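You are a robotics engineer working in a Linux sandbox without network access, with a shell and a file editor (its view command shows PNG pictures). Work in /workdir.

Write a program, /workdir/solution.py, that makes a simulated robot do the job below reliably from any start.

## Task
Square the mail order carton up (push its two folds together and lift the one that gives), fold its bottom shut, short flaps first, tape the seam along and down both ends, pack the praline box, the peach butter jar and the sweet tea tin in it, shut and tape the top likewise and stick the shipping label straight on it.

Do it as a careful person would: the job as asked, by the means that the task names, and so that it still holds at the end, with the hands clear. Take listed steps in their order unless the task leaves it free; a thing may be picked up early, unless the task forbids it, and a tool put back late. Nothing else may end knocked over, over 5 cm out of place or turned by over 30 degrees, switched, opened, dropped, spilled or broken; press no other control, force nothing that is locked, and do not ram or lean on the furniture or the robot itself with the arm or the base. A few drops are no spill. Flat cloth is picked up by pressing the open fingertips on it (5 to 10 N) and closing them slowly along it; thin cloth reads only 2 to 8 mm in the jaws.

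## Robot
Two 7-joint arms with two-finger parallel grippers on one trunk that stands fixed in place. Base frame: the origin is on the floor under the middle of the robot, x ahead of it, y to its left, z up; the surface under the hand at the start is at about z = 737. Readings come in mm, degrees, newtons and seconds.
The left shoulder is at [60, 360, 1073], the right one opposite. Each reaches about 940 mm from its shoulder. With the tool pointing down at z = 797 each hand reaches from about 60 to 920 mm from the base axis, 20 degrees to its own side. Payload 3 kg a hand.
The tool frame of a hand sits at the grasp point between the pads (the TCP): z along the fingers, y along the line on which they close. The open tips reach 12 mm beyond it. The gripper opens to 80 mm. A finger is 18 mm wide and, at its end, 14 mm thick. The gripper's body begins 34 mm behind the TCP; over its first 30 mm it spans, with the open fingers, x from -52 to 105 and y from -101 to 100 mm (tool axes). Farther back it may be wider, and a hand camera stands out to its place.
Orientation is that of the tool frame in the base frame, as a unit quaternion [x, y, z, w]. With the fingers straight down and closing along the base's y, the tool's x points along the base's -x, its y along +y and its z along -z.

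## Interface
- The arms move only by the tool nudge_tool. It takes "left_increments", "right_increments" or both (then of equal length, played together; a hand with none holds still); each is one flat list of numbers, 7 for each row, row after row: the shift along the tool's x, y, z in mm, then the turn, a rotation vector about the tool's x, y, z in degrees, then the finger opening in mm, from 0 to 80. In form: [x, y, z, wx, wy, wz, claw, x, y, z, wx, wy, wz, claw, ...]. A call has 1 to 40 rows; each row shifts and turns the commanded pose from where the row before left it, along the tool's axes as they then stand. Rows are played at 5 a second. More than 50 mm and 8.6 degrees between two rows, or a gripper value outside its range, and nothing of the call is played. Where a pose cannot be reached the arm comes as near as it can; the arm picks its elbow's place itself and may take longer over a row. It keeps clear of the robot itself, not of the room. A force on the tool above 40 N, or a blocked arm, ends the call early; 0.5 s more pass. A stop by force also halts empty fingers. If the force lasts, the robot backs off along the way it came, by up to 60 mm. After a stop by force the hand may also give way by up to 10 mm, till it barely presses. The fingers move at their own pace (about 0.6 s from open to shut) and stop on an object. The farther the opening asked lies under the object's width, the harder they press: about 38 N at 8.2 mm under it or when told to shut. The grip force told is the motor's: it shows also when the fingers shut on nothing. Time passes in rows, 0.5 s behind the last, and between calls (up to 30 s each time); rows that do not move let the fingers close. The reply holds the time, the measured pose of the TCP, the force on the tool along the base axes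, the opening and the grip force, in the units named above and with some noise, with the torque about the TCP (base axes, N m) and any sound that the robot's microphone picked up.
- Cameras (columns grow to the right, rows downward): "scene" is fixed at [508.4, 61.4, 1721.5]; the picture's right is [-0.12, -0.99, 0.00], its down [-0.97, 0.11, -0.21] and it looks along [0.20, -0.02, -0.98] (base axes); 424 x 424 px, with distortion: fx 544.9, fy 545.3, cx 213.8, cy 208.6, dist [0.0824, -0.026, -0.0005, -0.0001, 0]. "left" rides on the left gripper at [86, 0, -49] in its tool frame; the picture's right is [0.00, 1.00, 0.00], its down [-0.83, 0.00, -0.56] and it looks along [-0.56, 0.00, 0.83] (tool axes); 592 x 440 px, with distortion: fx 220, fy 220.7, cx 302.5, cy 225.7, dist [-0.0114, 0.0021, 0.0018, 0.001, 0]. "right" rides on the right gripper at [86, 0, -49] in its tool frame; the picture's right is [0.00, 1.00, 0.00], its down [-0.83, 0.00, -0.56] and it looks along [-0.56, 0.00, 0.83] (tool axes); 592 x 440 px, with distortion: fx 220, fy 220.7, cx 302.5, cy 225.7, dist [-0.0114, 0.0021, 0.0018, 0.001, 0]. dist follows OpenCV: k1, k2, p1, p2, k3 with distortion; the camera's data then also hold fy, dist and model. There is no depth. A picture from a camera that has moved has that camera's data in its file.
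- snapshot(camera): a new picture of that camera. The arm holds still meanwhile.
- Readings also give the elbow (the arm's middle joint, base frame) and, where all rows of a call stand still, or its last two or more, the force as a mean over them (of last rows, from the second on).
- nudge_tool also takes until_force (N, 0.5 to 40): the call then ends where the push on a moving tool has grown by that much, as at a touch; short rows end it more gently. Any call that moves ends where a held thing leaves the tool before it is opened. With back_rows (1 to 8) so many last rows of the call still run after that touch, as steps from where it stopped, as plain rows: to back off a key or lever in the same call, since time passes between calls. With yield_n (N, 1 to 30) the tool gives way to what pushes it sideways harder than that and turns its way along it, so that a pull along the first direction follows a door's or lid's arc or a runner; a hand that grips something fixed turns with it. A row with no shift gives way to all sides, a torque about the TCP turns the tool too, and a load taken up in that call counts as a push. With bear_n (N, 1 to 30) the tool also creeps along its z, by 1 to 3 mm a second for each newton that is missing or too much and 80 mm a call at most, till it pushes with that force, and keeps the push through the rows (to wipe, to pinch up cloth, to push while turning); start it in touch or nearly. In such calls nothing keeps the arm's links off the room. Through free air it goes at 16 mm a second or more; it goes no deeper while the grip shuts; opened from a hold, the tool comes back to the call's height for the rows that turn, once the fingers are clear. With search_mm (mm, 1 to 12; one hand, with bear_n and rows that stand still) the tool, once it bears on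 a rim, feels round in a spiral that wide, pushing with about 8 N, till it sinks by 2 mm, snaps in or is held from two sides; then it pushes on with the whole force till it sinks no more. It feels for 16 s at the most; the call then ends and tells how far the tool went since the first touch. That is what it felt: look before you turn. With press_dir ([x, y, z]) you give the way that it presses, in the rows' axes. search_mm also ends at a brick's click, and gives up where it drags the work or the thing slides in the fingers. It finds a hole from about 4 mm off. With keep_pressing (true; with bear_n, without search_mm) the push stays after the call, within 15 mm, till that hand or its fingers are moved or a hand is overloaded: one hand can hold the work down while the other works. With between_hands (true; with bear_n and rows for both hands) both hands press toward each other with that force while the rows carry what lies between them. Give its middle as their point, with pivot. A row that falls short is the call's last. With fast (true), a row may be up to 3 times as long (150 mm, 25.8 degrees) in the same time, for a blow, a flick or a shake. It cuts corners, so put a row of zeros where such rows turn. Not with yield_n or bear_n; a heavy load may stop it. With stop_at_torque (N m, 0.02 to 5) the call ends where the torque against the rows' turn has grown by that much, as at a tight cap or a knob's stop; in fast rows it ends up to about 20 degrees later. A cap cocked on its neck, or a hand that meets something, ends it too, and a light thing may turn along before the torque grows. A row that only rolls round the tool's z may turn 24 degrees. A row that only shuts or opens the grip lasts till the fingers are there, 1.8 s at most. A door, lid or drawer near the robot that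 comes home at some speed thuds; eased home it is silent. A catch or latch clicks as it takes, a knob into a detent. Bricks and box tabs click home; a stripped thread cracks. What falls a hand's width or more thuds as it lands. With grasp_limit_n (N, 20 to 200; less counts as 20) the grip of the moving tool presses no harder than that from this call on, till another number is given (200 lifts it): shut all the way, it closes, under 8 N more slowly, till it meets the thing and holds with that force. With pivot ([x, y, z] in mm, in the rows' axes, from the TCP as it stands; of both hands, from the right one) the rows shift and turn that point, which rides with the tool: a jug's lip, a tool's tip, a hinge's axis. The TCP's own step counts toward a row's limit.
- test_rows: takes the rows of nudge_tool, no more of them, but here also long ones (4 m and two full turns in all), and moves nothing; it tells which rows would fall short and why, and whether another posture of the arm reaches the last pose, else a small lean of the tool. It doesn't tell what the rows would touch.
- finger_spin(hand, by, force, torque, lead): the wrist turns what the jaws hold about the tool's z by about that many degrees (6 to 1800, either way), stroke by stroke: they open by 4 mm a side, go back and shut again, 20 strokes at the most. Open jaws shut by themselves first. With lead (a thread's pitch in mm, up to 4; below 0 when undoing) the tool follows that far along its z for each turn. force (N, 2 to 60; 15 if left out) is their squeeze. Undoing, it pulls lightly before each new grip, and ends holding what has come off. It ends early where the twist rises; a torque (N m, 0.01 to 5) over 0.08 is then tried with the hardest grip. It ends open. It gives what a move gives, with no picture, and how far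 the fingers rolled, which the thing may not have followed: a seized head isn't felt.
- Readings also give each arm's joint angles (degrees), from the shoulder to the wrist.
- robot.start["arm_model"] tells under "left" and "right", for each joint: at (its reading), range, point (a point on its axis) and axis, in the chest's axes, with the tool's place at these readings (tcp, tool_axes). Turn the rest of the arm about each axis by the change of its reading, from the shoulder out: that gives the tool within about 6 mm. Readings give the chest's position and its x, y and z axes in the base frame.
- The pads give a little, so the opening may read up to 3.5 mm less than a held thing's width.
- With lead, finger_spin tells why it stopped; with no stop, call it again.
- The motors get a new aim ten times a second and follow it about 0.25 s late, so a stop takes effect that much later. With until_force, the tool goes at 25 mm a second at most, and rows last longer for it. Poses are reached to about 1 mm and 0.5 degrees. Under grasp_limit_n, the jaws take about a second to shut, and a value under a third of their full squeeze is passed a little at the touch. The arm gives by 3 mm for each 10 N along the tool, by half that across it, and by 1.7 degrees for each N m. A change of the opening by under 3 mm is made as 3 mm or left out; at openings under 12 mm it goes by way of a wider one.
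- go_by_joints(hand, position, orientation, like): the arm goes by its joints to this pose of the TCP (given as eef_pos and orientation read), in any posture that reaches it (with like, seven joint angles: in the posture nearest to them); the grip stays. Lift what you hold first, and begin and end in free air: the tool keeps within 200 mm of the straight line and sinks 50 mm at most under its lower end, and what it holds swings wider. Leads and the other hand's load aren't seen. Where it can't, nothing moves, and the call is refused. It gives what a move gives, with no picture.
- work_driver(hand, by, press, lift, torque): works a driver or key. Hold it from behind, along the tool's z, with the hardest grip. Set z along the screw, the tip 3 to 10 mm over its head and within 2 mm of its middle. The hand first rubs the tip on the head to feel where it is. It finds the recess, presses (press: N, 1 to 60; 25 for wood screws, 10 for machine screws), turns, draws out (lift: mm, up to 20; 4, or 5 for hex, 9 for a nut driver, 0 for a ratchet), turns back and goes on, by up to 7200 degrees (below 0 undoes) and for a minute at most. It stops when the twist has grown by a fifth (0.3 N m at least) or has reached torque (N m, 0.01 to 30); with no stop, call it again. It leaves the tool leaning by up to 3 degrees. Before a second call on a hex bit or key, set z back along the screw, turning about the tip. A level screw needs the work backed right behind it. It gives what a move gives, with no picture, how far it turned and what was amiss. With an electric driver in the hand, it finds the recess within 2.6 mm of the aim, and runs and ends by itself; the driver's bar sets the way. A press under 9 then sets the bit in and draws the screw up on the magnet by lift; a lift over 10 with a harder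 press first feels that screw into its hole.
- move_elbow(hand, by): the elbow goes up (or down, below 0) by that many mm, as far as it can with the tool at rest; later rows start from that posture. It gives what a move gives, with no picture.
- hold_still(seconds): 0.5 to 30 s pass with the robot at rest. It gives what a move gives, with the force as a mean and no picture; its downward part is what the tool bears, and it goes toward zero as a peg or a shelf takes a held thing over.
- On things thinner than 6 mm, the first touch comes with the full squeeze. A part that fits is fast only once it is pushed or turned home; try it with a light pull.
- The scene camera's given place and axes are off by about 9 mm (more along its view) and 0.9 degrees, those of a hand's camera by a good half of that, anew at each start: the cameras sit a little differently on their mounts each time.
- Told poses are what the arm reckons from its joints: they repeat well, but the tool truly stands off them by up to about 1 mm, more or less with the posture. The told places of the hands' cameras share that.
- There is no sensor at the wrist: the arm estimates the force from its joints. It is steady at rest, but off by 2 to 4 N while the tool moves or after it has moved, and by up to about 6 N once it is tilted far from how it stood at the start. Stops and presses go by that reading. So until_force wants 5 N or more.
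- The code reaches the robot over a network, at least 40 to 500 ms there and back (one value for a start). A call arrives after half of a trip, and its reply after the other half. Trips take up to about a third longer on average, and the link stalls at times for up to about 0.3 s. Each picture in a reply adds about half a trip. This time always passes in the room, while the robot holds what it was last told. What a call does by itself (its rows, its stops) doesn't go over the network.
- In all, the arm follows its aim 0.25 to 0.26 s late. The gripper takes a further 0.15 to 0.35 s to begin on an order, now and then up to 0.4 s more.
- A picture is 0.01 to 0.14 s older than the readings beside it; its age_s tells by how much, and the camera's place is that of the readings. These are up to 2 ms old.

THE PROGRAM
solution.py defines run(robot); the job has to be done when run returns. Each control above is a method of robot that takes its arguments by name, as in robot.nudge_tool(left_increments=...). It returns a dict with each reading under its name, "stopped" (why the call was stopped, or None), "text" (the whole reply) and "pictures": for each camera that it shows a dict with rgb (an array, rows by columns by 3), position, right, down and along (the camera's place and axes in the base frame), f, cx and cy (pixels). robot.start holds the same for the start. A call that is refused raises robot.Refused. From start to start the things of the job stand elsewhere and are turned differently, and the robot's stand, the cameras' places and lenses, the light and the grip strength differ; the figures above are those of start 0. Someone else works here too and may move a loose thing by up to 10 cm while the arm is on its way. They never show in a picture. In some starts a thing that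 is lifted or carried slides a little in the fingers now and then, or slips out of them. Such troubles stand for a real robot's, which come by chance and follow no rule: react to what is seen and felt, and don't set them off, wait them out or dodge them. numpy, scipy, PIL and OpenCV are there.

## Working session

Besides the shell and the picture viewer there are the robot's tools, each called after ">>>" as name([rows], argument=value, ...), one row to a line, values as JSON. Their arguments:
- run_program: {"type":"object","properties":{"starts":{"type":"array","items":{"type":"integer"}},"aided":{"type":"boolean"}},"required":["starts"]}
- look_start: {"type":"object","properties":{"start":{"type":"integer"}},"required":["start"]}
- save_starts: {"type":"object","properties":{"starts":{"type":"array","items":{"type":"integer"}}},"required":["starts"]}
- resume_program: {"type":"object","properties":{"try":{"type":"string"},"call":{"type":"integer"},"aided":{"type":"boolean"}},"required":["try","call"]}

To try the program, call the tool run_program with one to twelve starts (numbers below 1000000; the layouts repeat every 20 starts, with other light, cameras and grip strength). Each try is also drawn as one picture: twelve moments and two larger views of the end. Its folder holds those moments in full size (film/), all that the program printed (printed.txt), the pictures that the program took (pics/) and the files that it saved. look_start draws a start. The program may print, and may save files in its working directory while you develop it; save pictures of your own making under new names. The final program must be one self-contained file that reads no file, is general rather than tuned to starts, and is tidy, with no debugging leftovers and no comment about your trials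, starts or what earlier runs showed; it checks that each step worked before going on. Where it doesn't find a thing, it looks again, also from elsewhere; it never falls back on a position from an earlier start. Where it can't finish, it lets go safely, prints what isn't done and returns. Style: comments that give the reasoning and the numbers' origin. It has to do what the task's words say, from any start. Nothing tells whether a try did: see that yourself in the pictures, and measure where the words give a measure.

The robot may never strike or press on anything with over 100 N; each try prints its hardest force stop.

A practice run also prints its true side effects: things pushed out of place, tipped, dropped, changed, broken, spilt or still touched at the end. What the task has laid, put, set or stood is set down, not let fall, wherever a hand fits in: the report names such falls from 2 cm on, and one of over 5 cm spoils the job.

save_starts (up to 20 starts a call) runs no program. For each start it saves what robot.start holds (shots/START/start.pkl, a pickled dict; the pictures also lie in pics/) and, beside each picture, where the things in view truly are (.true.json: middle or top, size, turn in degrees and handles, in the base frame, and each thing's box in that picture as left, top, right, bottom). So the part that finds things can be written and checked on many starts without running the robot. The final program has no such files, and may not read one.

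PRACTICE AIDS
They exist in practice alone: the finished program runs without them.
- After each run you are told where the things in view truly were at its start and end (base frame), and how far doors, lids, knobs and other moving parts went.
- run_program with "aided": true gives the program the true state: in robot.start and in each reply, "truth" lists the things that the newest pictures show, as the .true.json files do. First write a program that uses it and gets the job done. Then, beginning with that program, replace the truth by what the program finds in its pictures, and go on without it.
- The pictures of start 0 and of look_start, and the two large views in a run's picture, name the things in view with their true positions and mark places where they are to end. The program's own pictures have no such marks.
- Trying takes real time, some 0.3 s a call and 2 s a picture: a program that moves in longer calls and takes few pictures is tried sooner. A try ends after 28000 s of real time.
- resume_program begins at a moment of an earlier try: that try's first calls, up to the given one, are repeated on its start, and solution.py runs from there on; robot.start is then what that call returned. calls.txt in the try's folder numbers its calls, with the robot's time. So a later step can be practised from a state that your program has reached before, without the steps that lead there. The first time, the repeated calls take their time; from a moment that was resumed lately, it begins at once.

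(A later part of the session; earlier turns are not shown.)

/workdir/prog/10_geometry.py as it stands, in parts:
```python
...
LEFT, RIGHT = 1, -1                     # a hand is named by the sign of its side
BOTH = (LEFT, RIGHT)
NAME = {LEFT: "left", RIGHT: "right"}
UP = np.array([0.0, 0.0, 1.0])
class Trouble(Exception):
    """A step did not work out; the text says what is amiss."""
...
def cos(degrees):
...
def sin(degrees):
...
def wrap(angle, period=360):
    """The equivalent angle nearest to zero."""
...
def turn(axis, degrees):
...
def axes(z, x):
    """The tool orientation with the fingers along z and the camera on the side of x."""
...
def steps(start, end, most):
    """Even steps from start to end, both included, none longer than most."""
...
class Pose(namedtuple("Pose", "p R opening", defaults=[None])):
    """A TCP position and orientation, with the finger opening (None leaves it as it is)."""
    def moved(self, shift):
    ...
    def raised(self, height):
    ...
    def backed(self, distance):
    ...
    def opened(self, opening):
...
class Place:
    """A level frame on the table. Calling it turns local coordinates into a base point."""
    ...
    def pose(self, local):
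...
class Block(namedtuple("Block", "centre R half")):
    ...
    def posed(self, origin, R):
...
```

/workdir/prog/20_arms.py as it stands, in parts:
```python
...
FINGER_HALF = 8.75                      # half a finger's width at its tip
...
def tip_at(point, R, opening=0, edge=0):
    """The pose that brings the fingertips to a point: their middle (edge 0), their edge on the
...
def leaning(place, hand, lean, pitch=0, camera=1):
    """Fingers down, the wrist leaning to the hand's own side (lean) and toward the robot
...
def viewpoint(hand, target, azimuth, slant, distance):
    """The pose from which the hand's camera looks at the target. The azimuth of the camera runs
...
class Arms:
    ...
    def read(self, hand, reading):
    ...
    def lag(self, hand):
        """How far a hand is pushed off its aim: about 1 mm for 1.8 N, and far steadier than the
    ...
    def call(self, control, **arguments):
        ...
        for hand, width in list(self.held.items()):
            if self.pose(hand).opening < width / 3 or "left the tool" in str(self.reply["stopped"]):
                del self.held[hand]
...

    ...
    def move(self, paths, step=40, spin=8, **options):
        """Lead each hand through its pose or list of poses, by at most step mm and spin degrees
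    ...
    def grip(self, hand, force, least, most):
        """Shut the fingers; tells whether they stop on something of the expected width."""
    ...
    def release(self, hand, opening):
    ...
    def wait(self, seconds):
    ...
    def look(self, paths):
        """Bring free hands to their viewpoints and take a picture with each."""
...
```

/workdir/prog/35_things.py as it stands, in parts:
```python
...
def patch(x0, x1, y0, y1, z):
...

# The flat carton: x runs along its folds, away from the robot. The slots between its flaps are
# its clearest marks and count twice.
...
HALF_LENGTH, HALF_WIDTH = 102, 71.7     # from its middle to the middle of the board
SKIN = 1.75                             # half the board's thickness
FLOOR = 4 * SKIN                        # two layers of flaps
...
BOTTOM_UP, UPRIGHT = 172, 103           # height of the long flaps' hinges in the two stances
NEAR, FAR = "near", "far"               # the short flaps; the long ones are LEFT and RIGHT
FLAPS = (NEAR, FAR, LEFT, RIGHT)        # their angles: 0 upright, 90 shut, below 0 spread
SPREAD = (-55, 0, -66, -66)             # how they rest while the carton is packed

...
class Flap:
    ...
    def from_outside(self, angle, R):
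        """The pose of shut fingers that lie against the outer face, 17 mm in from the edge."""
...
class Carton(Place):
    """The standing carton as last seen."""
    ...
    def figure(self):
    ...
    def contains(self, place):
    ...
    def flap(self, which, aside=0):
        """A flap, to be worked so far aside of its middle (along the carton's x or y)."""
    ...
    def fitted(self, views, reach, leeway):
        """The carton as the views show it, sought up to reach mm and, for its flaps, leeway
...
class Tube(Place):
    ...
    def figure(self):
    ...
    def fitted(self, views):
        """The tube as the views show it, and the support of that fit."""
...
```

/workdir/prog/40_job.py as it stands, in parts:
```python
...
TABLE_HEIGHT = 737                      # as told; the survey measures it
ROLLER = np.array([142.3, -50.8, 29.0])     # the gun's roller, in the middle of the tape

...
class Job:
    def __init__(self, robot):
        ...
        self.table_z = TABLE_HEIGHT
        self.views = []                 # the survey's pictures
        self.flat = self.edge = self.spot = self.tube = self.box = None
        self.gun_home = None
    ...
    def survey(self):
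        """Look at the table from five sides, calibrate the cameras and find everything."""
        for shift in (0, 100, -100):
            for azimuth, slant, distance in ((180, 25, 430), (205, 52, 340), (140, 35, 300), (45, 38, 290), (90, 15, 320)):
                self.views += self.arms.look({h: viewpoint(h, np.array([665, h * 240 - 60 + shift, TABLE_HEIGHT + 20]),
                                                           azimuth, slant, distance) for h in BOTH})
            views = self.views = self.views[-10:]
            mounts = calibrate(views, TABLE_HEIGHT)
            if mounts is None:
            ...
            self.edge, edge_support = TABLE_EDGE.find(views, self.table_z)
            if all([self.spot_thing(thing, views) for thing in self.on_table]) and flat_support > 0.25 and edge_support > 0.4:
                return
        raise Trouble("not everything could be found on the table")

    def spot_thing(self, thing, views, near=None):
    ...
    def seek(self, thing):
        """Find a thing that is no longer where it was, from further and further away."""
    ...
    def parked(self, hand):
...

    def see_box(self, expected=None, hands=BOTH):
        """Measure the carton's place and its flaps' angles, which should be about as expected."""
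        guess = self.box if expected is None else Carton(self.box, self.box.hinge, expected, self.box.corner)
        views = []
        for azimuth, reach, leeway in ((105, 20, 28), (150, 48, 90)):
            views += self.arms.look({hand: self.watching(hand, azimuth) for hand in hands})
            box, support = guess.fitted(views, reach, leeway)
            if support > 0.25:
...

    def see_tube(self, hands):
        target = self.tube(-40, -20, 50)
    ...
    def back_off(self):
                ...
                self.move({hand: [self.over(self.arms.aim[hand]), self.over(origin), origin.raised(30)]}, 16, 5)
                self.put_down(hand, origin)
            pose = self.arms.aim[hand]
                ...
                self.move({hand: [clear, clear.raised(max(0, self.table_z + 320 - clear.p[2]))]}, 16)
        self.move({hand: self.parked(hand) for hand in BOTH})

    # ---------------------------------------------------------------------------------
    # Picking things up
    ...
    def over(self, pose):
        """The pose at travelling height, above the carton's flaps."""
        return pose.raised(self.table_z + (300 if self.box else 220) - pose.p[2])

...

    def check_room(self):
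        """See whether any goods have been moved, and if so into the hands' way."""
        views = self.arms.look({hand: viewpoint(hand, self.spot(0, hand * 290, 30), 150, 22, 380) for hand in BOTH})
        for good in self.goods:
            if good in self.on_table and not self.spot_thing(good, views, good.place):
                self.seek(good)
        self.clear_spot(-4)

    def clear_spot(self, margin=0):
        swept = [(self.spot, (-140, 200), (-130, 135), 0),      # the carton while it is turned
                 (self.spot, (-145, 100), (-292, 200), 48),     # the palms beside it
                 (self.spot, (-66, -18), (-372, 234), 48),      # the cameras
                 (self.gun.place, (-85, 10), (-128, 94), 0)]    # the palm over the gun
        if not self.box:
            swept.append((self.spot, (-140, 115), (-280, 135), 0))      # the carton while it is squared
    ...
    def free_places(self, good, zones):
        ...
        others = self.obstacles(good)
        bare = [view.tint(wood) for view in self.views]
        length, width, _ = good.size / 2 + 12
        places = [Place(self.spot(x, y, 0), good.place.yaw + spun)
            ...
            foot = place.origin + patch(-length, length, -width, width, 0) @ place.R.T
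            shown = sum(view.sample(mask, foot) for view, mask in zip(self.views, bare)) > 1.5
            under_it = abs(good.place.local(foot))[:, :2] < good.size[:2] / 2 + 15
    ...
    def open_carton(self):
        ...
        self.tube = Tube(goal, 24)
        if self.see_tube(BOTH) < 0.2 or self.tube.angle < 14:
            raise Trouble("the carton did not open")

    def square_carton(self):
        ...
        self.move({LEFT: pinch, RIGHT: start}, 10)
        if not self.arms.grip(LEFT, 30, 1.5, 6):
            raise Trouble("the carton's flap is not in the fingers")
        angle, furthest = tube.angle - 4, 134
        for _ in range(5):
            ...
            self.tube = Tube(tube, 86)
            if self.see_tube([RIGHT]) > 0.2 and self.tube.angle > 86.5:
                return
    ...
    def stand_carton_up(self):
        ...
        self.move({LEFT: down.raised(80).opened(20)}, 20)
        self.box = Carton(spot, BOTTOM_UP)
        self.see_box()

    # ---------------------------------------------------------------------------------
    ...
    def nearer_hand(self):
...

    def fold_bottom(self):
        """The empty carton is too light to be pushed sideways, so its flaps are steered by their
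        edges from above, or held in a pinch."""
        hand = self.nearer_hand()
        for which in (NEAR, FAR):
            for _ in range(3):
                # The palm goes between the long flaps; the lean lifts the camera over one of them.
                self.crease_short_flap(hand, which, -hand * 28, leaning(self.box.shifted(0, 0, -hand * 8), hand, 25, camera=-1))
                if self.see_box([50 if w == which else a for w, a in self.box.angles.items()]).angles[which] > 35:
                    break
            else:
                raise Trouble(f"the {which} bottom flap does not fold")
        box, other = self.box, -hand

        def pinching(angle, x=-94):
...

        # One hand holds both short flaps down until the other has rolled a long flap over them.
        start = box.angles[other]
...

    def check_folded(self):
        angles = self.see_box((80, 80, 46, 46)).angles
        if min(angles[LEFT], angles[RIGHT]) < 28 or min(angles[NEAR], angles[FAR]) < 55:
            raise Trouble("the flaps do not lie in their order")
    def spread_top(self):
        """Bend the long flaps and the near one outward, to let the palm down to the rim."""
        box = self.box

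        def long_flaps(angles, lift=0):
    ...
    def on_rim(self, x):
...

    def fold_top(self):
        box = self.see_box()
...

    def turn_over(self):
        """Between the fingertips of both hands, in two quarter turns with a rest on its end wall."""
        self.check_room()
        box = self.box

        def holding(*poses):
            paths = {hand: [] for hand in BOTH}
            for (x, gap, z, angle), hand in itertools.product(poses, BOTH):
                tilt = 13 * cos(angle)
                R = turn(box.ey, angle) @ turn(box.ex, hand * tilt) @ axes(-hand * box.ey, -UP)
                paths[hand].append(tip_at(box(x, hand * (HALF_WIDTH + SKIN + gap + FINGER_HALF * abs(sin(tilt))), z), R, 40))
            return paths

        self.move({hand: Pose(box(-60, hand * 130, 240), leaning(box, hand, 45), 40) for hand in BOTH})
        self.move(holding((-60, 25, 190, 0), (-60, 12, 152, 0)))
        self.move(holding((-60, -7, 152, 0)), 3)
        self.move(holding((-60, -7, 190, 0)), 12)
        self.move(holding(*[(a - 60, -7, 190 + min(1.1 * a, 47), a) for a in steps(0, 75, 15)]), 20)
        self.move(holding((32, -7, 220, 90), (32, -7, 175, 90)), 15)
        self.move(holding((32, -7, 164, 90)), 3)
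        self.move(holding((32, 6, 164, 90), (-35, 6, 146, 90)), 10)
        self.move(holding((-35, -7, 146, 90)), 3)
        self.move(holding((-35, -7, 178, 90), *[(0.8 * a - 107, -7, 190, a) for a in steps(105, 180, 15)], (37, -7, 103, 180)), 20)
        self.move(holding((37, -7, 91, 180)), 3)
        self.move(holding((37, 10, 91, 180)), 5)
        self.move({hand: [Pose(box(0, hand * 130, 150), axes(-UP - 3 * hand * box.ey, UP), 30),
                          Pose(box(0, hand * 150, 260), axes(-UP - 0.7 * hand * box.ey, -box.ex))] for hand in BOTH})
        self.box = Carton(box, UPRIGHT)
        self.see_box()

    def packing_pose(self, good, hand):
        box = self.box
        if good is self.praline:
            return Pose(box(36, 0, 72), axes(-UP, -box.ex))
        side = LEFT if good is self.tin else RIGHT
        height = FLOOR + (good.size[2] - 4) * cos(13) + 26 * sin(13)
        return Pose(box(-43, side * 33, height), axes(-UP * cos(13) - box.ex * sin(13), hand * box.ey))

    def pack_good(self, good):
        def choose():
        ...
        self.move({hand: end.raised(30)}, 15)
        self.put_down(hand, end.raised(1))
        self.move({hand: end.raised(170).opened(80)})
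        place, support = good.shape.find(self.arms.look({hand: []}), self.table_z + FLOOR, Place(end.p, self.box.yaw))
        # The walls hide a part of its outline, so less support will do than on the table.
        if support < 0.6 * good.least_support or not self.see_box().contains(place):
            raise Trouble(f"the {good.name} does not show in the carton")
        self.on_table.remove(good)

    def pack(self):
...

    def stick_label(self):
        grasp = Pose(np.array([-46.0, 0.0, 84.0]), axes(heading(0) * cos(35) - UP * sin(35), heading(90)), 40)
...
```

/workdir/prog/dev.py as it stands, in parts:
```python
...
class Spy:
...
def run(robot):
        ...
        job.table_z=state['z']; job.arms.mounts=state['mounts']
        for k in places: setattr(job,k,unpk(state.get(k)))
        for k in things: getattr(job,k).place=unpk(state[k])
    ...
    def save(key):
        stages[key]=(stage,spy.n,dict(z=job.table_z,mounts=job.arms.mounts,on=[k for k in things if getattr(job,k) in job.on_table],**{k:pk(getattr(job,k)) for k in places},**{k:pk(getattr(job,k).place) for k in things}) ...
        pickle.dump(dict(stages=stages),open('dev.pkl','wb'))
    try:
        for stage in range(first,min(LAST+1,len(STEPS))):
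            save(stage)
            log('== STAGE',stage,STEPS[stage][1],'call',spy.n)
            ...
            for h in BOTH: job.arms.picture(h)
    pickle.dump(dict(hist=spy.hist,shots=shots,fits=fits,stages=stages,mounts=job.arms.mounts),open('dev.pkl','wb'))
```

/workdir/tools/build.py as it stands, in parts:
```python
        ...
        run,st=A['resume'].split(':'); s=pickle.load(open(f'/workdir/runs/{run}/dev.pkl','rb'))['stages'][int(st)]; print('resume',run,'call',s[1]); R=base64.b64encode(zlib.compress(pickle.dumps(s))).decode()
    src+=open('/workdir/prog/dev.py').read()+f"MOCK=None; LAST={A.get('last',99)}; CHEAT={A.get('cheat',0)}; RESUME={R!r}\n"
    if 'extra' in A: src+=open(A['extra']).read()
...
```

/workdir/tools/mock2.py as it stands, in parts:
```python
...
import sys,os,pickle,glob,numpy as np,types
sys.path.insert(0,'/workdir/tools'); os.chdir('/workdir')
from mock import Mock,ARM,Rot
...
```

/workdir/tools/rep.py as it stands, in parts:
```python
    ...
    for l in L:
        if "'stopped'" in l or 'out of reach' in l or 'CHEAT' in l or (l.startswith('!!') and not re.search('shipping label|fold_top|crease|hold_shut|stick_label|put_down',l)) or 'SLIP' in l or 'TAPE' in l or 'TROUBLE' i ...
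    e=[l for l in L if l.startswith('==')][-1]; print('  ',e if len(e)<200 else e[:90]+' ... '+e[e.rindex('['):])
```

```bash
cd /workdir && export OMP_NUM_THREADS=1 && python - <<'E'
import sys; sys.path.insert(0,'/workdir/tools')
from dv import *
S=set()
for s in (70,78,79,67):
    for h in Run(f'057_start{s}').hist:
        if h[3].get('stopped'): S.add((h[1].split(':')[0],h[3]['stopped'][:200]))
for x in S: print(x)
E
cat > tmp/p.py <<'E'
import sys; sys.path.insert(0,'/workdir/tools')
from ed import *
sub("opening < width / 3 or","opening < width / 3 - 0.5 or")
sub('''    def see_box(self, expected=None, hands=BOTH):
        """Measure the carton's place and its flaps' angles, which should be about as expected."""''','''    def see_box(self, expected=None, hands=BOTH, leeway=28):
        """Measure the carton's place and its flaps' angles, which should lie within the leeway
        of those expected."""''')
sub("for azimuth, reach, leeway in ((105, 20, 28), (150, 48, 90)):","for azimuth, reach, swing in ((105, 20, leeway), (150, 48, 90)):")
sub("guess.fitted(views, reach, leeway)","guess.fitted(views, reach, swing)")
sub("return pose.raised(self.table_z + (300 if self.box else 220) - pose.p[2])","return pose.raised(max(0, self.table_z + (300 if self.box else 220) - pose.p[2]))")
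method('see_tube','''
    def see_tube(self, hands=BOTH):
        """Measure the lying carton's place and how far it is open."""
        views = []
        for azimuth in (135, 100):
            views += self.arms.look({hand: viewpoint(hand, self.tube(-40, -20, 50), azimuth, 48, 380) for hand in hands})
            tube, support = self.tube.fitted(views)
            if support > 0.2:
                self.tube = tube
                return tube
        raise Trouble("the carton cannot be made out")
''')
sub("if self.see_tube(BOTH) < 0.2 or self.tube.angle < 14:\n","if self.see_tube().angle < 14:\n            self.tube = None\n")
sub("        self.see_tube(BOTH)\n        tube = self.tube\n","        tube = self.see_tube()\n")
sub("if self.see_tube([RIGHT]) > 0.2 and self.tube.angle > 86.5:","if self.see_tube([RIGHT]).angle > 86.5:")
sub('''        self.move({hand: self.parked(hand) for hand in BOTH})

''','''        if self.spot:
            self.move({hand: self.parked(hand) for hand in BOTH})

    def recover(self):
        """After a mishap, free the hands and see anew where the things are."""
        self.back_off()
        if self.box:
            self.see_box(leeway=90)
        elif self.tube:
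            self.see_tube()
        elif self.spot:
            self.survey()
        if self.gun_home:
            self.seek(self.gun)
        if self.spot:
            self.check_room()

''')
method('put_down','''
    def put_down(self, hand, pose, leeway=np.inf):
        """Lower what the hand holds until it stands, which should be at this pose, and let go."""
        self.move({hand: pose.raised(-1).opened(0)}, 4, until_force=10)
        if self.arms.pose(hand).p[2] > pose.p[2] + leeway:
            raise Trouble("something is in the way")
        self.arms.release(hand, self.arms.held[hand] + 14)
        self.taken_from.pop(hand, None)
        self.move({hand: self.arms.aim[hand].raised(40)}, 10)
''')
sub("self.put_down(hand, end.raised(1))","self.put_down(hand, end.raised(1), leeway=18)")
sub('''        self.move({hand: end.raised(170).opened(80)})
        place, support = good.shape.find(self.arms.look({hand: []}), self.table_z + FLOOR, Place(end.p, self.box.yaw))
        # The walls hide a part of its outline, so less support will do than on the table.
        if support < 0.6 * good.least_support or not self.see_box().contains(place):
            raise Trouble(f"the {good.name} does not show in the carton")
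        self.on_table.remove(good)
''','''        for pose in (end.raised(170).opened(80), viewpoint(hand, end.p, 130, 5, 280)):
            place, support = good.shape.find(self.arms.look({hand: pose}), self.table_z + FLOOR, Place(end.p, self.box.yaw))
            # The walls hide a part of its outline, so less support will do than on the table.
            if support > 0.6 * good.least_support and self.box.contains(place):
                self.on_table.remove(good)
                self.see_box()
                return
        raise Trouble(f"the {good.name} does not show in the carton")
''')
method('check_room','''
    def check_room(self):
        """See whether any goods have been moved, and if so into the hands' way."""
        goods = [good for good in self.goods if good in self.on_table]
        if not goods:
            return
        views = self.arms.look({hand: viewpoint(hand, self.spot(0, hand * 290, 30), 150, 22, 380) for hand in BOTH})
        for good in goods:
            if not self.spot_thing(good, views, good.place):
                self.seek(good)
            if self.box and self.box.hinge == UPRIGHT and self.box.contains(good.place):
                self.on_table.remove(good)
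        self.clear_spot(-4)
''')
sub('''        if not self.arms.grip(LEFT, 30, 1.5, 6):
            raise Trouble("the carton's flap is not in the fingers")
        down =''','''        if not self.arms.grip(LEFT, 30, 1.5, 6):
            raise Trouble("the carton's upper flap is not in the fingers")
        down =''')
sub("the carton's flap is not in","the carton's lower flap is not in")
# ---- folding in separate steps
sub('''    def fold_bottom(self):
        """The empty''','''    def fold_short_bottom_flaps(self):
        """The empty''')
sub('''            for _ in range(3):
                # The palm goes''','''            if self.box.angles[which] < FOLDED:
                # The palm goes''')
sub('''                if self.see_box([50 if w == which else a for w, a in self.box.angles.items()]).angles[which] > 35:
                    break
            else:
                raise Trouble(f"the {which} bottom flap does not fold")
        box, other = self.box, -hand
''','''                self.check_short_flap(which)

    def check_short_flap(self, which):
        if self.see_box((self.box.angles | {which: 48}).values()).angles[which] < FOLDED:
            raise Trouble(f"the {which} flap does not stay folded")

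    def fold_long_bottom_flaps(self):
        box, hand = self.box, self.nearer_hand()
        other = -hand
''')
s=open('/workdir/prog/40_job.py').read()
a=s.index("        # One hand holds both short flaps down until"); b=s.index("    def check_folded")
s=s[:a]+'''        def crease(which, start):
            self.move({hand: [on_long_flap(which, a) for a in steps(start, 90, 4)]})
            self.arms.wait(3)
            self.move({hand: [on_long_flap(which, a) for a in (80, 70, 60, 50)] + [on_long_flap(which, 48).raised(45)]}, 12)

        halfway = Pose(box(-180, other * 200, box.hinge + 80), axes(0.7 * box.ex - UP + 0.5 * other * box.ey, UP), 36)
        start = box.angles[other]
        if start < FOLDED:
            # One hand holds both short flaps down until the other has rolled a long flap over
            # them, and then takes that flap over.
            self.move({other: [halfway, pinching(start, -150)], hand: on_short_flaps(-10, 130)})
            self.move({other: pinching(start), hand: on_short_flaps(-10, 60)}, 12)
            if not self.arms.grip(other, 30, 1.5, 6):
                raise Trouble("the long flap is not in the fingers")
            self.move({hand: on_short_flaps(-10, -3)}, 5)
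            self.move({other: [pinching(a) for a in steps(start, 42, 5)]})
            self.move({hand: [on_short_flaps(-5, 15), on_short_flaps(5, 55), on_short_flaps(5, 90).opened(0)]}, 8)
            self.move({other: [pinching(46), pinching(50)]})
            self.move({hand: [on_long_flap(other, 49).raised(45), on_long_flap(other, 49).raised(10)]})
            self.move({hand: on_long_flap(other, 49)}, 3)
            self.arms.release(other, 12)
            self.move({other: pinching(50, -150)}, 10)
            self.move({other: [pinching(0, -190), halfway.raised(30).opened(80)]})
            crease(other, 49)
        start = box.angles[hand]
        self.move({hand: on_long_flap(hand, start).raised(25)}, 20)
        self.move({hand: on_long_flap(hand, start)}, 4)
        crease(hand, start)
        self.move({hand: self.arms.aim[hand].raised(60)})
        self.check_folded()

'''+s[b:]
open('/workdir/prog/40_job.py','w').write(s)
sub("min(angles[LEFT], angles[RIGHT]) < 28 or","min(angles[LEFT], angles[RIGHT]) < FOLDED or")
sub("SPREAD = (","FOLDED = 28                             # a flap that was pressed shut springs back to 40 or 50\nSPREAD = (")
method('fold_top','''
    def fold_near_top_flap(self):
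        """It is spread outward, so it is pushed up from outside while the carton is pinned."""
        box = self.box

        def near_flap(angle):
            return box.flap(NEAR, -25).from_outside(angle, leaning(box, RIGHT, 15, np.interp(angle, [0, 90], [20, 0])))

        start = box.angles[NEAR]
        outside = near_flap(start).moved(-35 * box.ex)
        self.move({LEFT: [self.on_rim(42).raised(110), self.on_rim(42).raised(18)], RIGHT: [outside.raised(120), outside]}, 25)
        self.arms.press(LEFT, self.on_rim(42), 14)
        self.move({RIGHT: [near_flap(a) for a in steps(start, 70, 6)]})
        self.move({LEFT: [self.on_rim(42).raised(60), self.on_rim(42).moved(130 * UP + 80 * box.ey)]})
        self.move({RIGHT: [near_flap(a) for a in (80, 90, 100, 108)]})
        self.arms.wait(3)
        self.move({RIGHT: [near_flap(a) for a in (90, 70, 50, 35)] + [near_flap(35).raised(80)]})

    def fold_short_top_flaps(self):
        if self.box.angles[NEAR] < FOLDED:
            self.fold_near_top_flap()
            self.check_short_flap(NEAR)
        if self.box.angles[FAR] < FOLDED:
            hand = self.nearer_hand()
            self.crease_short_flap(hand, FAR, hand * 15, leaning(self.box, hand, 12))
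            self.check_short_flap(FAR)

    def fold_long_top_flaps(self):
        """The right hand holds both short flaps down until the left long flap lies on them."""
        box = self.box

        def long_flap(hand, angle):
            return box.flap(hand, -hand * 55).from_outside(angle, leaning(box, hand, 35))

        on_short_flaps = tip_at(box(-5, -25, box.hinge), leaning(box, RIGHT, 25), 80, 1)
        self.move({RIGHT: [on_short_flaps.raised(130), on_short_flaps.raised(75)], LEFT: self.parked(LEFT)})
        if box.angles[RIGHT] < 0:
            self.move({RIGHT: on_short_flaps.raised(-6)}, 8)
        for hand in BOTH:
            if hand == RIGHT:
                self.move({RIGHT: on_short_flaps.raised(70)}, 20)
            start = box.angles[hand] - 20
            outside = long_flap(hand, start).moved(hand * 35 * box.ey)
            self.move({hand: [outside.raised(80), outside, long_flap(hand, start)]}, 25)
            self.move({hand: [long_flap(hand, a) for a in steps(start, 92, 6)] + [long_flap(hand, 90).raised(-6)]})
        self.arms.wait(6)
        self.move({hand: [long_flap(hand, a) for a in (75, 60, 45, 30)] + [long_flap(hand, 30).raised(80)] for hand in BOTH})
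        self.check_folded()
''')
method('turn_over','''
    def turn_over(self):
        """Turn the carton over between the fingertips of both hands. The wrists have to stay
        above the table, so it goes in two quarter turns, with a new hold while it rests on its
        end wall."""
        self.check_room()
        box = self.see_box((90, 90, 90, 90))

        def hold(way, gap, step):
            """way: (x, z, angle) of the point between the hands; gap: from the tips to the walls."""
            paths = {hand: [] for hand in BOTH}
            for (x, z, angle), hand in itertools.product(way, BOTH):
                tilt = 13 * cos(angle)      # lifts the wrists; from 17 degrees on the pads lose their hold
                R = turn(box.ey, angle) @ turn(box.ex, hand * tilt) @ axes(-hand * box.ey, -UP)
                paths[hand].append(tip_at(box(x, hand * (HALF_WIDTH + SKIN + gap + FINGER_HALF * abs(sin(tilt))), z), R, 40))
            self.move(paths, step)

        def carry(way, step):
            hold(way, -7, step)             # a squeeze of 13 N
            if (self.arms.lag(LEFT) - self.arms.lag(RIGHT)) @ box.ey < 6:
                raise Trouble("the carton is not between the hands")

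        self.move({hand: Pose(box(-60, hand * 130, 240), leaning(box, hand, 45), 40) for hand in BOTH})
        hold([(-60, 190, 0)], 25, 40)
        hold([(-60, 152, 0)], 12, 40)
        carry([(-60, 152, 0)], 3)
        carry([(-60, 190, 0)], 12)
        carry([(a - 60, 190 + min(1.1 * a, 47), a) for a in steps(0, 75, 15)], 20)
        carry([(32, 220, 90), (32, 175, 90)], 15)
        carry([(32, 164, 90)], 3)
        hold([(32, 164, 90), (-35, 146, 90)], 6, 10)
        carry([(-35, 146, 90)], 3)
        carry([(-35, 178, 90)] + [(0.8 * a - 107, 190, a) for a in steps(105, 180, 15)] + [(37, 103, 180)], 20)
        carry([(37, 91, 180)], 3)
        hold([(37, 91, 180)], 10, 5)
        self.move({hand: [Pose(box(0, hand * 130, 150), axes(-UP - 3 * hand * box.ey, UP), 30),
                          Pose(box(0, hand * 150, 260), axes(-UP - 0.7 * hand * box.ey, -box.ex))] for hand in BOTH})
        self.box = Carton(box, UPRIGHT)
''')
sub('''to let the palm down to the rim."""
        box = self.box
''','''to let the palm down to the rim."""
        box = self.see_box()
''')
sub('''        self.box = Carton(spot, BOTTOM_UP)
        self.see_box()
''','''        self.box = Carton(spot, BOTTOM_UP)
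''')
sub('''or held in a pinch."""
        hand = self.nearer_hand()
''','''or held in a pinch."""
        self.see_box()
        hand = self.nearer_hand()
''')
method('stick_label','''
    def peel_label(self):
        """Pinch the label's free end, which has no glue, and draw it up and back off the feeder."""
        for _ in range(4):
            before = self.label.place
            views = self.arms.look({LEFT: [self.parked(LEFT), viewpoint(LEFT, before(-20, 0, 75), 150, 50, 230)]})
            if not self.spot_thing(self.label, views, before):
                self.seek(self.label)
            elif np.linalg.norm(self.label.place.origin - before.origin) < 8:
                break
        else:
            raise Trouble("the label cannot be made out on its feeder")
        place = self.label.place
        pinch = Pose(place(-46, 0, 84), axes(place.ex * cos(35) - UP * sin(35), place.ey), 40)
        self.move({LEFT: [pinch.moved(80 * UP - 40 * place.ex), pinch.moved(-40 * place.ex)]})
        self.move({LEFT: pinch}, 5)
        if not self.arms.grip(LEFT, 200, -1, 2):
            raise Trouble("the fingers do not shut on the label")
        self.move({LEFT: pinch.moved(66 * UP - 88 * place.ex).opened(0)}, 4)

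    def label_skew(self):
        """Paper is too thin to be felt in the fingers, so the right camera checks that it hangs
        there, and at what angle."""
        tool = self.arms.pose(LEFT)

        def hanging(x):
            return HANGING_LABEL.posed(tool.p + tool.R @ [x[0], 0, x[1]], tool.R @ turn([0, 1, 0], x[2]) @ turn([1, 0, 0], x[3]))

        for azimuth in (75, 95):
            views = self.arms.look({RIGHT: viewpoint(RIGHT, tool.backed(-60).p, azimuth, 60, 260)})
            x, support = max((refine(views, hanging, [0, 0, skew, droop], [2, 2, 2, 3]) for skew in (-10, 0, 10) for droop in (0, 10)),
                             key=lambda fit: fit[1])
            if support > 0.35:
                return x[2]
        raise Trouble("the label is not in the fingers")

    def stick_label(self):
        """Set the label's far end on the carton, swing the rest down about it and dab it fast.
        As on the instruction sheet it lies lengthwise beside the seam."""
        box = self.see_box((90, 90, 90, 90))
        self.peel_label()
        middle = Place(box(0, -33, box.top), box.yaw)

        def laying(angle, skew=0):
            # The first 28 mm of the label follow the fingers, the other 78 mm lean on its far end.
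            R = axes(box.ex * cos(50) - UP * sin(50), box.ey) @ turn([0, 1, 0], -skew)
            return Pose(middle(55 - 78 * cos(angle) - 28 * cos(50), 0, 78 * sin(angle) + 28 * sin(50)), R)

        def dabbing(x):
            return tip_at(middle(x, 0, -4), leaning(box, LEFT, 0))      # 7 N

        aside = self.parked(RIGHT).moved(-80 * box.ey)
        self.move({LEFT: [self.arms.aim[LEFT].raised(90), laying(59).raised(27)], RIGHT: aside}, 20)
        skew = self.label_skew()
        skew = skew if abs(skew) > 6 else 0                             # the picture tells it to 3 degrees
        self.move({LEFT: laying(59, skew).raised(27), RIGHT: aside})
        self.move({LEFT: laying(59, skew)}, 5)
        self.move({LEFT: [laying(a, skew) for a in steps(59, 1, 5)]})
        self.arms.release(LEFT, 14)
        self.move({LEFT: laying(1, skew).backed(25)}, 3)
        self.move({LEFT: [dabbing(0).raised(60), dabbing(39).raised(20)]})
        self.move({LEFT: [dabbing(x).raised(h) for x in (39, 13, -13, -39) for h in (16, 4, 0, 0, 0, 16)]}, 9)
        self.move({LEFT: dabbing(0).raised(100)})

    def check_label(self):
        box = self.see_box()
        views = [self.arms.picture(hand) for hand in BOTH]
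        top = Place(box(0, 0, box.top), box.yaw)
        place, support = STUCK_LABEL.find(views, top.origin[2], top)
        paper = place.origin + patch(-45, 45, -28, 28, 0) @ place.R.T
        if support < 0.4 or max(view.sample(view.tint(grey), paper).mean() for view in views) < 0.5:
            raise Trouble("the label does not show on the carton")
        if abs(wrap(place.yaw - box.yaw, 180)) > 5:
            raise Trouble("the label is crooked")
''')
sub('''# The flat carton: x runs''','''HANGING_LABEL = figure([[(-34, 0, 15), (-34, 0, 104), (34, 0, 104), (34, 0, 15)]])      # in the tool frame
STUCK_LABEL = Shape([rectangle(-52, 52, -34, 34, 0)], np.arange(-90, 90, 3), [(grey, patch(-45, 45, -28, 28, 0))])

# The flat carton: x runs''')
s=open('/workdir/prog/40_job.py').read(); open('/workdir/prog/40_job.py','w').write(s[:s.index("\n\nSTEPS = ")])
open('/workdir/prog/90_run.py','w').write('''

STEPS = (("find the things", Job.survey),
         ("make room for the carton", Job.make_room),
         ("open the carton", Job.open_carton),
         ("square it up", Job.square_carton),
         ("stand it up", Job.stand_carton_up),
         ("fold the short bottom flaps", Job.fold_short_bottom_flaps),
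         ("fold the long bottom flaps", Job.fold_long_bottom_flaps),
         ("tape the bottom", Job.tape),
         ("turn the carton over", Job.turn_over),
         ("spread the top flaps", Job.spread_top),
         ("pack the goods", Job.pack),
         ("fold the short top flaps", Job.fold_short_top_flaps),
         ("fold the long top flaps", Job.fold_long_top_flaps),
         ("tape the top", Job.tape),
         ("stick the label on", Job.stick_label),
         ("see the label sit straight", Job.check_label))
ATTEMPTS = 4


def attempt(job, task, step, mishaps):
    """Do a step; after a mishap, take stock and do it again. Tells whether it got done."""
    for count in range(ATTEMPTS):
        try:
            if count:
                job.recover()
            step(job)
            return True
        except mishaps as mishap:
            print(f"Trying to {task}: {mishap}.")
    return False


def run(robot):
    job, mishaps = Job(robot), (Trouble, robot.Refused)
    for index, (task, step) in enumerate(STEPS):
        if not attempt(job, task, step, mishaps):
            print("Not done:", "; ".join(task for task, _ in STEPS[index:]))
            try:
                job.back_off()
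            except mishaps as mishap:
                print(f"The hands could not be drawn clear: {mishap}.")
            return
    print("The parcel is packed, taped and labelled.")
''')
# ---- dev wrapper drives the real run()
s=open('/workdir/prog/dev.py').read()
a=s.index("    try:\n        for stage in range(first"); b=s.index("    pickle.dump(dict(hist=")
s=s[:a]+'''    def tb(e): return [f'{x.name}:{x.lineno}' for x in traceback.extract_tb(e.__traceback__)][1:]
    def spied(f):
        def g(job):
            try: f(job)
            except (Trouble,robot.Refused) as e:
                log('== TROUBLE',repr(e)[:120],tb(e))
                if 100+stage not in stages: save(100+stage)
                if MOCK: raise RuntimeError
                raise
        return g
    Job.recover=spied(Job.recover); skew=Job.label_skew
    def label_skew(s):
        x=0 if MOCK else skew(s); log('  SKEW',float(x)); return x
    Job.label_skew=label_skew
    try:
        for stage in range(first,min(LAST+1,len(STEPS)-bool(MOCK))):
            save(stage); task,step=STEPS[stage]
            log('== STAGE',stage,step.__name__,'call',spy.n)
            if not attempt(job,task,spied(step),(Trouble,robot.Refused)): log('== GAVE UP',task); job.back_off(); break
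        else: log('== DONE')
    except Exception as e:
        log('== FAILED',repr(e)[:200],tb(e))
'''+s[b:]
s=s.replace("for k in places: setattr(job,k,unpk(state.get(k)))","job.bare=state.get('bare')\n        for k in places: setattr(job,k,unpk(state.get(k)))").replace("dict(z=job.table_z,","dict(z=job.table_z,bare=job.bare,")
open('/workdir/prog/dev.py','w').write(s)
# the survey keeps a map of bare table instead of its pictures
sub("        self.views = []                 # the survey's pictures\n","        self.bare = None                # over TABLE_CELLS: where the survey saw bare table\n")
sub('''        for shift in (0, 100, -100):
''','''        for shift in (0, 100, -100):
            views = []
''')
sub('''                self.views += self.arms.look({h: viewpoint(h, np.array([665, h * 240 - 60 + shift, TABLE_HEIGHT + 20]),
                                                           azimuth, slant, distance) for h in BOTH})
            views = self.views = self.views[-10:]
''','''                views += self.arms.look({hand: viewpoint(hand, np.array([665, hand * 240 - 60 + shift, TABLE_HEIGHT + 20]),
                                                         azimuth, slant, distance) for hand in BOTH})
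''')
sub('''edge_support > 0.4:
''','''edge_support > 0.4:
                cells = table_grid(*TABLE_CELLS, self.table_z)
                self.bare = sum(view.sample(view.tint(wood), cells) for view in views) > 1.5
''')
sub("        bare = [view.tint(wood) for view in self.views]\n","")
sub("shown = sum(view.sample(mask, foot) for view, mask in zip(self.views, bare)) > 1.5","shown = self.bare[TABLE_CELLS[1].searchsorted(foot[:, 1]), TABLE_CELLS[0].searchsorted(foot[:, 0])]")
sub("ROLLER = np","TABLE_CELLS = np.arange(0, 1500, 4.0), np.arange(-1500, 1500, 4.0)\nROLLER = np")
E
python tmp/p.py && sed -i "s/or 'TAPE' in l/or 'TAPE' in l or 'SKEW' in l/; s/fold_top|crease/fold_|crease/" tools/rep.py && sed -n 50,75p tools/mock2.py | cut -c1-220
```

```text
('crease_short_flap', 'stopped in row 20 (right hand): the held thing left the tool; the commanded pose is now the measured one')
('put_down', "stopped in row 8 (left hand): the force on the tool changed by as much as was asked; the commanded pose now lies on the row's line, as far along as the tool got")
('tape', 'stopped in row 4 (right hand): the held thing left the tool; the commanded pose is now the measured one')
('pack_good', 'stopped in row 7 (left hand): the held thing left the tool; the commanded pose is now the measured one')
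('take', "stopped in row 3 (right hand): the force on the tool changed by as much as was asked; the commanded pose now lies on the row's line, as far along as the tool got")
('put_down', "stopped in row 4 (right hand): the force on the tool changed by as much as was asked; the commanded pose now lies on the row's line, as far along as the tool got")
('crease_short_flap', 'stopped in row 22 (right hand): the held thing left the tool; the commanded pose is now the measured one')
('put_down', "stopped in row 6 (right hand): the force on the tool changed by as much as was asked; the commanded pose now lies on the row's line, as far along as the tool got")
        def find(s,*a,**k):
            for t in job.on_table:
                if t.shape is s and t.place is not None: return t.place,1
            return known[s],1
        G['Shape'].find=find; G['Shape'].lies_at=lambda *a:True; G['calibrate']=lambda *a:job.arms.mounts
        G['Carton'].fitted=G['Tube'].fitted=lambda s,*a:(s,1)
        G['Tube'].fitted=lambda s,*a:(G['Tube'](s,89) if s.angle>80 else s,1)
        class V:
            def tint(s,c): return None
            def sample(s,m,p): return 1.0*(p[:,1]<c.origin[1]+430)*(p[:,1]>c.origin[1]-650)
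        G['Arms'].picture=lambda s,h:V()
        grip=G['Arms'].grip
        def g(s,h,*a):
            grip(s,h,*a); s.held[h]=0; return True
        G['Arms'].grip=g
        sa=G['Job'].set_aside
        def f(s,good,*a):
            p=good.place; sa(s,good,*a); out.append(f'aside {good.name[-3:]} {np.int_(good.place.origin-p.origin)[:2].tolist()} {good.place.yaw-p.yaw:.0f}')
        G['Job'].set_aside=f
        if os.path.exists('/workdir/tools/mockextra.py'): exec(open('/workdir/tools/mockextra.py').read(),dict(G=G,job=job,np=np))
    G['MOCK']=hook; m=M(st); G['run'](m); job=J[0]
    end=[l for l in open('log.txt') if l.startswith('==')][-1].strip()
    out=[o for o in out if 'aside' not in o or os.environ.get('ASIDE')]; out=list({o.split(':')[0]:o for o in out[::-1]}.values())[::-1][:9]; return f"L{n} spot {np.int_(job.spot.origin[:2]).tolist() if job.spot else ''}
if __name__=='__main__':
    from multiprocessing import Pool
    for o in Pool(2).imap(one,[int(a) for a in sys.argv[1:]] or range(20)): print(o,flush=True)
```

```bash
cd /workdir && export OMP_NUM_THREADS=1 && cat > tmp/p.py <<'E'
import sys; sys.path.insert(0,'/workdir/tools')
from ed import *
sub('''            if self.pose(hand).opening < width / 3 - 0.5 or "left the tool" in str(self.reply["stopped"]):''',
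'''            lost = f"({NAME[hand]} hand): the held thing left" in str(self.reply["stopped"])
            if lost or self.pose(hand).opening < width / 3 - 0.5:''')
sub('''to let the palm down to the rim."""
        box = self.see_box()
''','''to let the palm down to the rim."""
        box = self.box
''')
sub('''or held in a pinch."""
        self.see_box()
''','''or held in a pinch."""
''')
sub('''Job.stand_carton_up),
''','''Job.stand_carton_up),
         ("see it stand bottom up", Job.see_box),
''')
sub('''Job.turn_over),
''','''Job.turn_over),
         ("see it stand upright", Job.see_box),
''')
s=open('tools/mock2.py').read()
s=s.replace("1.0*(p[:,1]<c.origin[1]+430)*(p[:,1]>c.origin[1]-650)","1.0*(p[...,1]<c.origin[1]+430)*(p[...,1]>c.origin[1]-650)")
s=s.replace("        grip=G['Arms'].grip\n","        lag=G['Arms'].lag; G['Arms'].lag=lambda s,h:np.array([0,7.*h,0]) if 'turn_over' in where() else lag(s,h); G['Carton'].contains=lambda s,p:'pack_good' in where(); G['Arms'].press=lambda s,h,p,d:s.move({h:p})\n        grip=G['Arms'].grip\n")
open('tools/mock2.py','w').write(s)
E
python tmp/p.py && python tools/build.py && timeout 550 python tools/mock2.py 2 3 4 7 8 12 2>&1 | tail -20 | cut -c1-250
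```

```text
L2 spot [666, -5] t392 == FAILED AttributeError("'V' object has no attribute 'index'") ['attempt:1732', 'g:1859', 'tape:1491', 'check_tape:1500', 'tape_support:1849'] | 
L3 spot [679, -4] t365 == FAILED AttributeError("'V' object has no attribute 'index'") ['attempt:1732', 'g:1859', 'tape:1491', 'check_tape:1500', 'tape_support:1849'] | 
L4 spot [627, -23] t387 == FAILED AttributeError("'V' object has no attribute 'index'") ['attempt:1732', 'g:1859', 'tape:1491', 'check_tape:1500', 'tape_support:1849'] | 
L7 spot [635, 35] t345 == FAILED AttributeError("'V' object has no attribute 'index'") ['attempt:1732', 'g:1859', 'tape:1491', 'check_tape:1500', 'tape_support:1849'] | SHORT square_carton:1242 left 14mm 4d q[-72,-19,108,169,0,-33,-130]; SHORT stand_
L8 spot [632, -35] t366 == FAILED AttributeError("'V' object has no attribute 'index'") ['attempt:1732', 'g:1859', 'tape:1491', 'check_tape:1500', 'tape_support:1849'] | 
L12 spot [666, -65] t384 == FAILED AttributeError("'V' object has no attribute 'index'") ['attempt:1732', 'g:1859', 'tape:1491', 'check_tape:1500', 'tape_support:1849'] | 
```

```bash
cd /workdir && export OMP_NUM_THREADS=1 && sed -i 's/^        class V:$/        class V:\n            index=0/' tools/mock2.py && timeout 550 python tools/mock2.py 2 3 4 7 8 12 2>&1 | tail -20 | cut -c1-250
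```

```text
L2 spot [666, -5] t772 == DONE | 
L3 spot [679, -4] t752 == DONE | SHORT peel_label:1643 left 5mm 1d q[41,50,-35,119,0,-33,-57]; SHORT stick_label:1681 left 12mm 3d q[49,42,-40,131,0,-33,-57]
L4 spot [627, -23] t774 == DONE | 
L7 spot [635, 35] t734 == DONE | SHORT square_carton:1242 left 14mm 4d q[-72,-19,108,169,0,-33,-130]; SHORT stand_carton_up:1264 left 51mm 43d q[-76,-91,142,108,82,-33,-209]; SHORT pack_good:1612 left 21mm 11d q[60,61,-84,114,83,74,119]; SHORT peel_l
L8 spot [632, -35] t749 == DONE | 
L12 spot [666, -65] t768 == DONE | 
```

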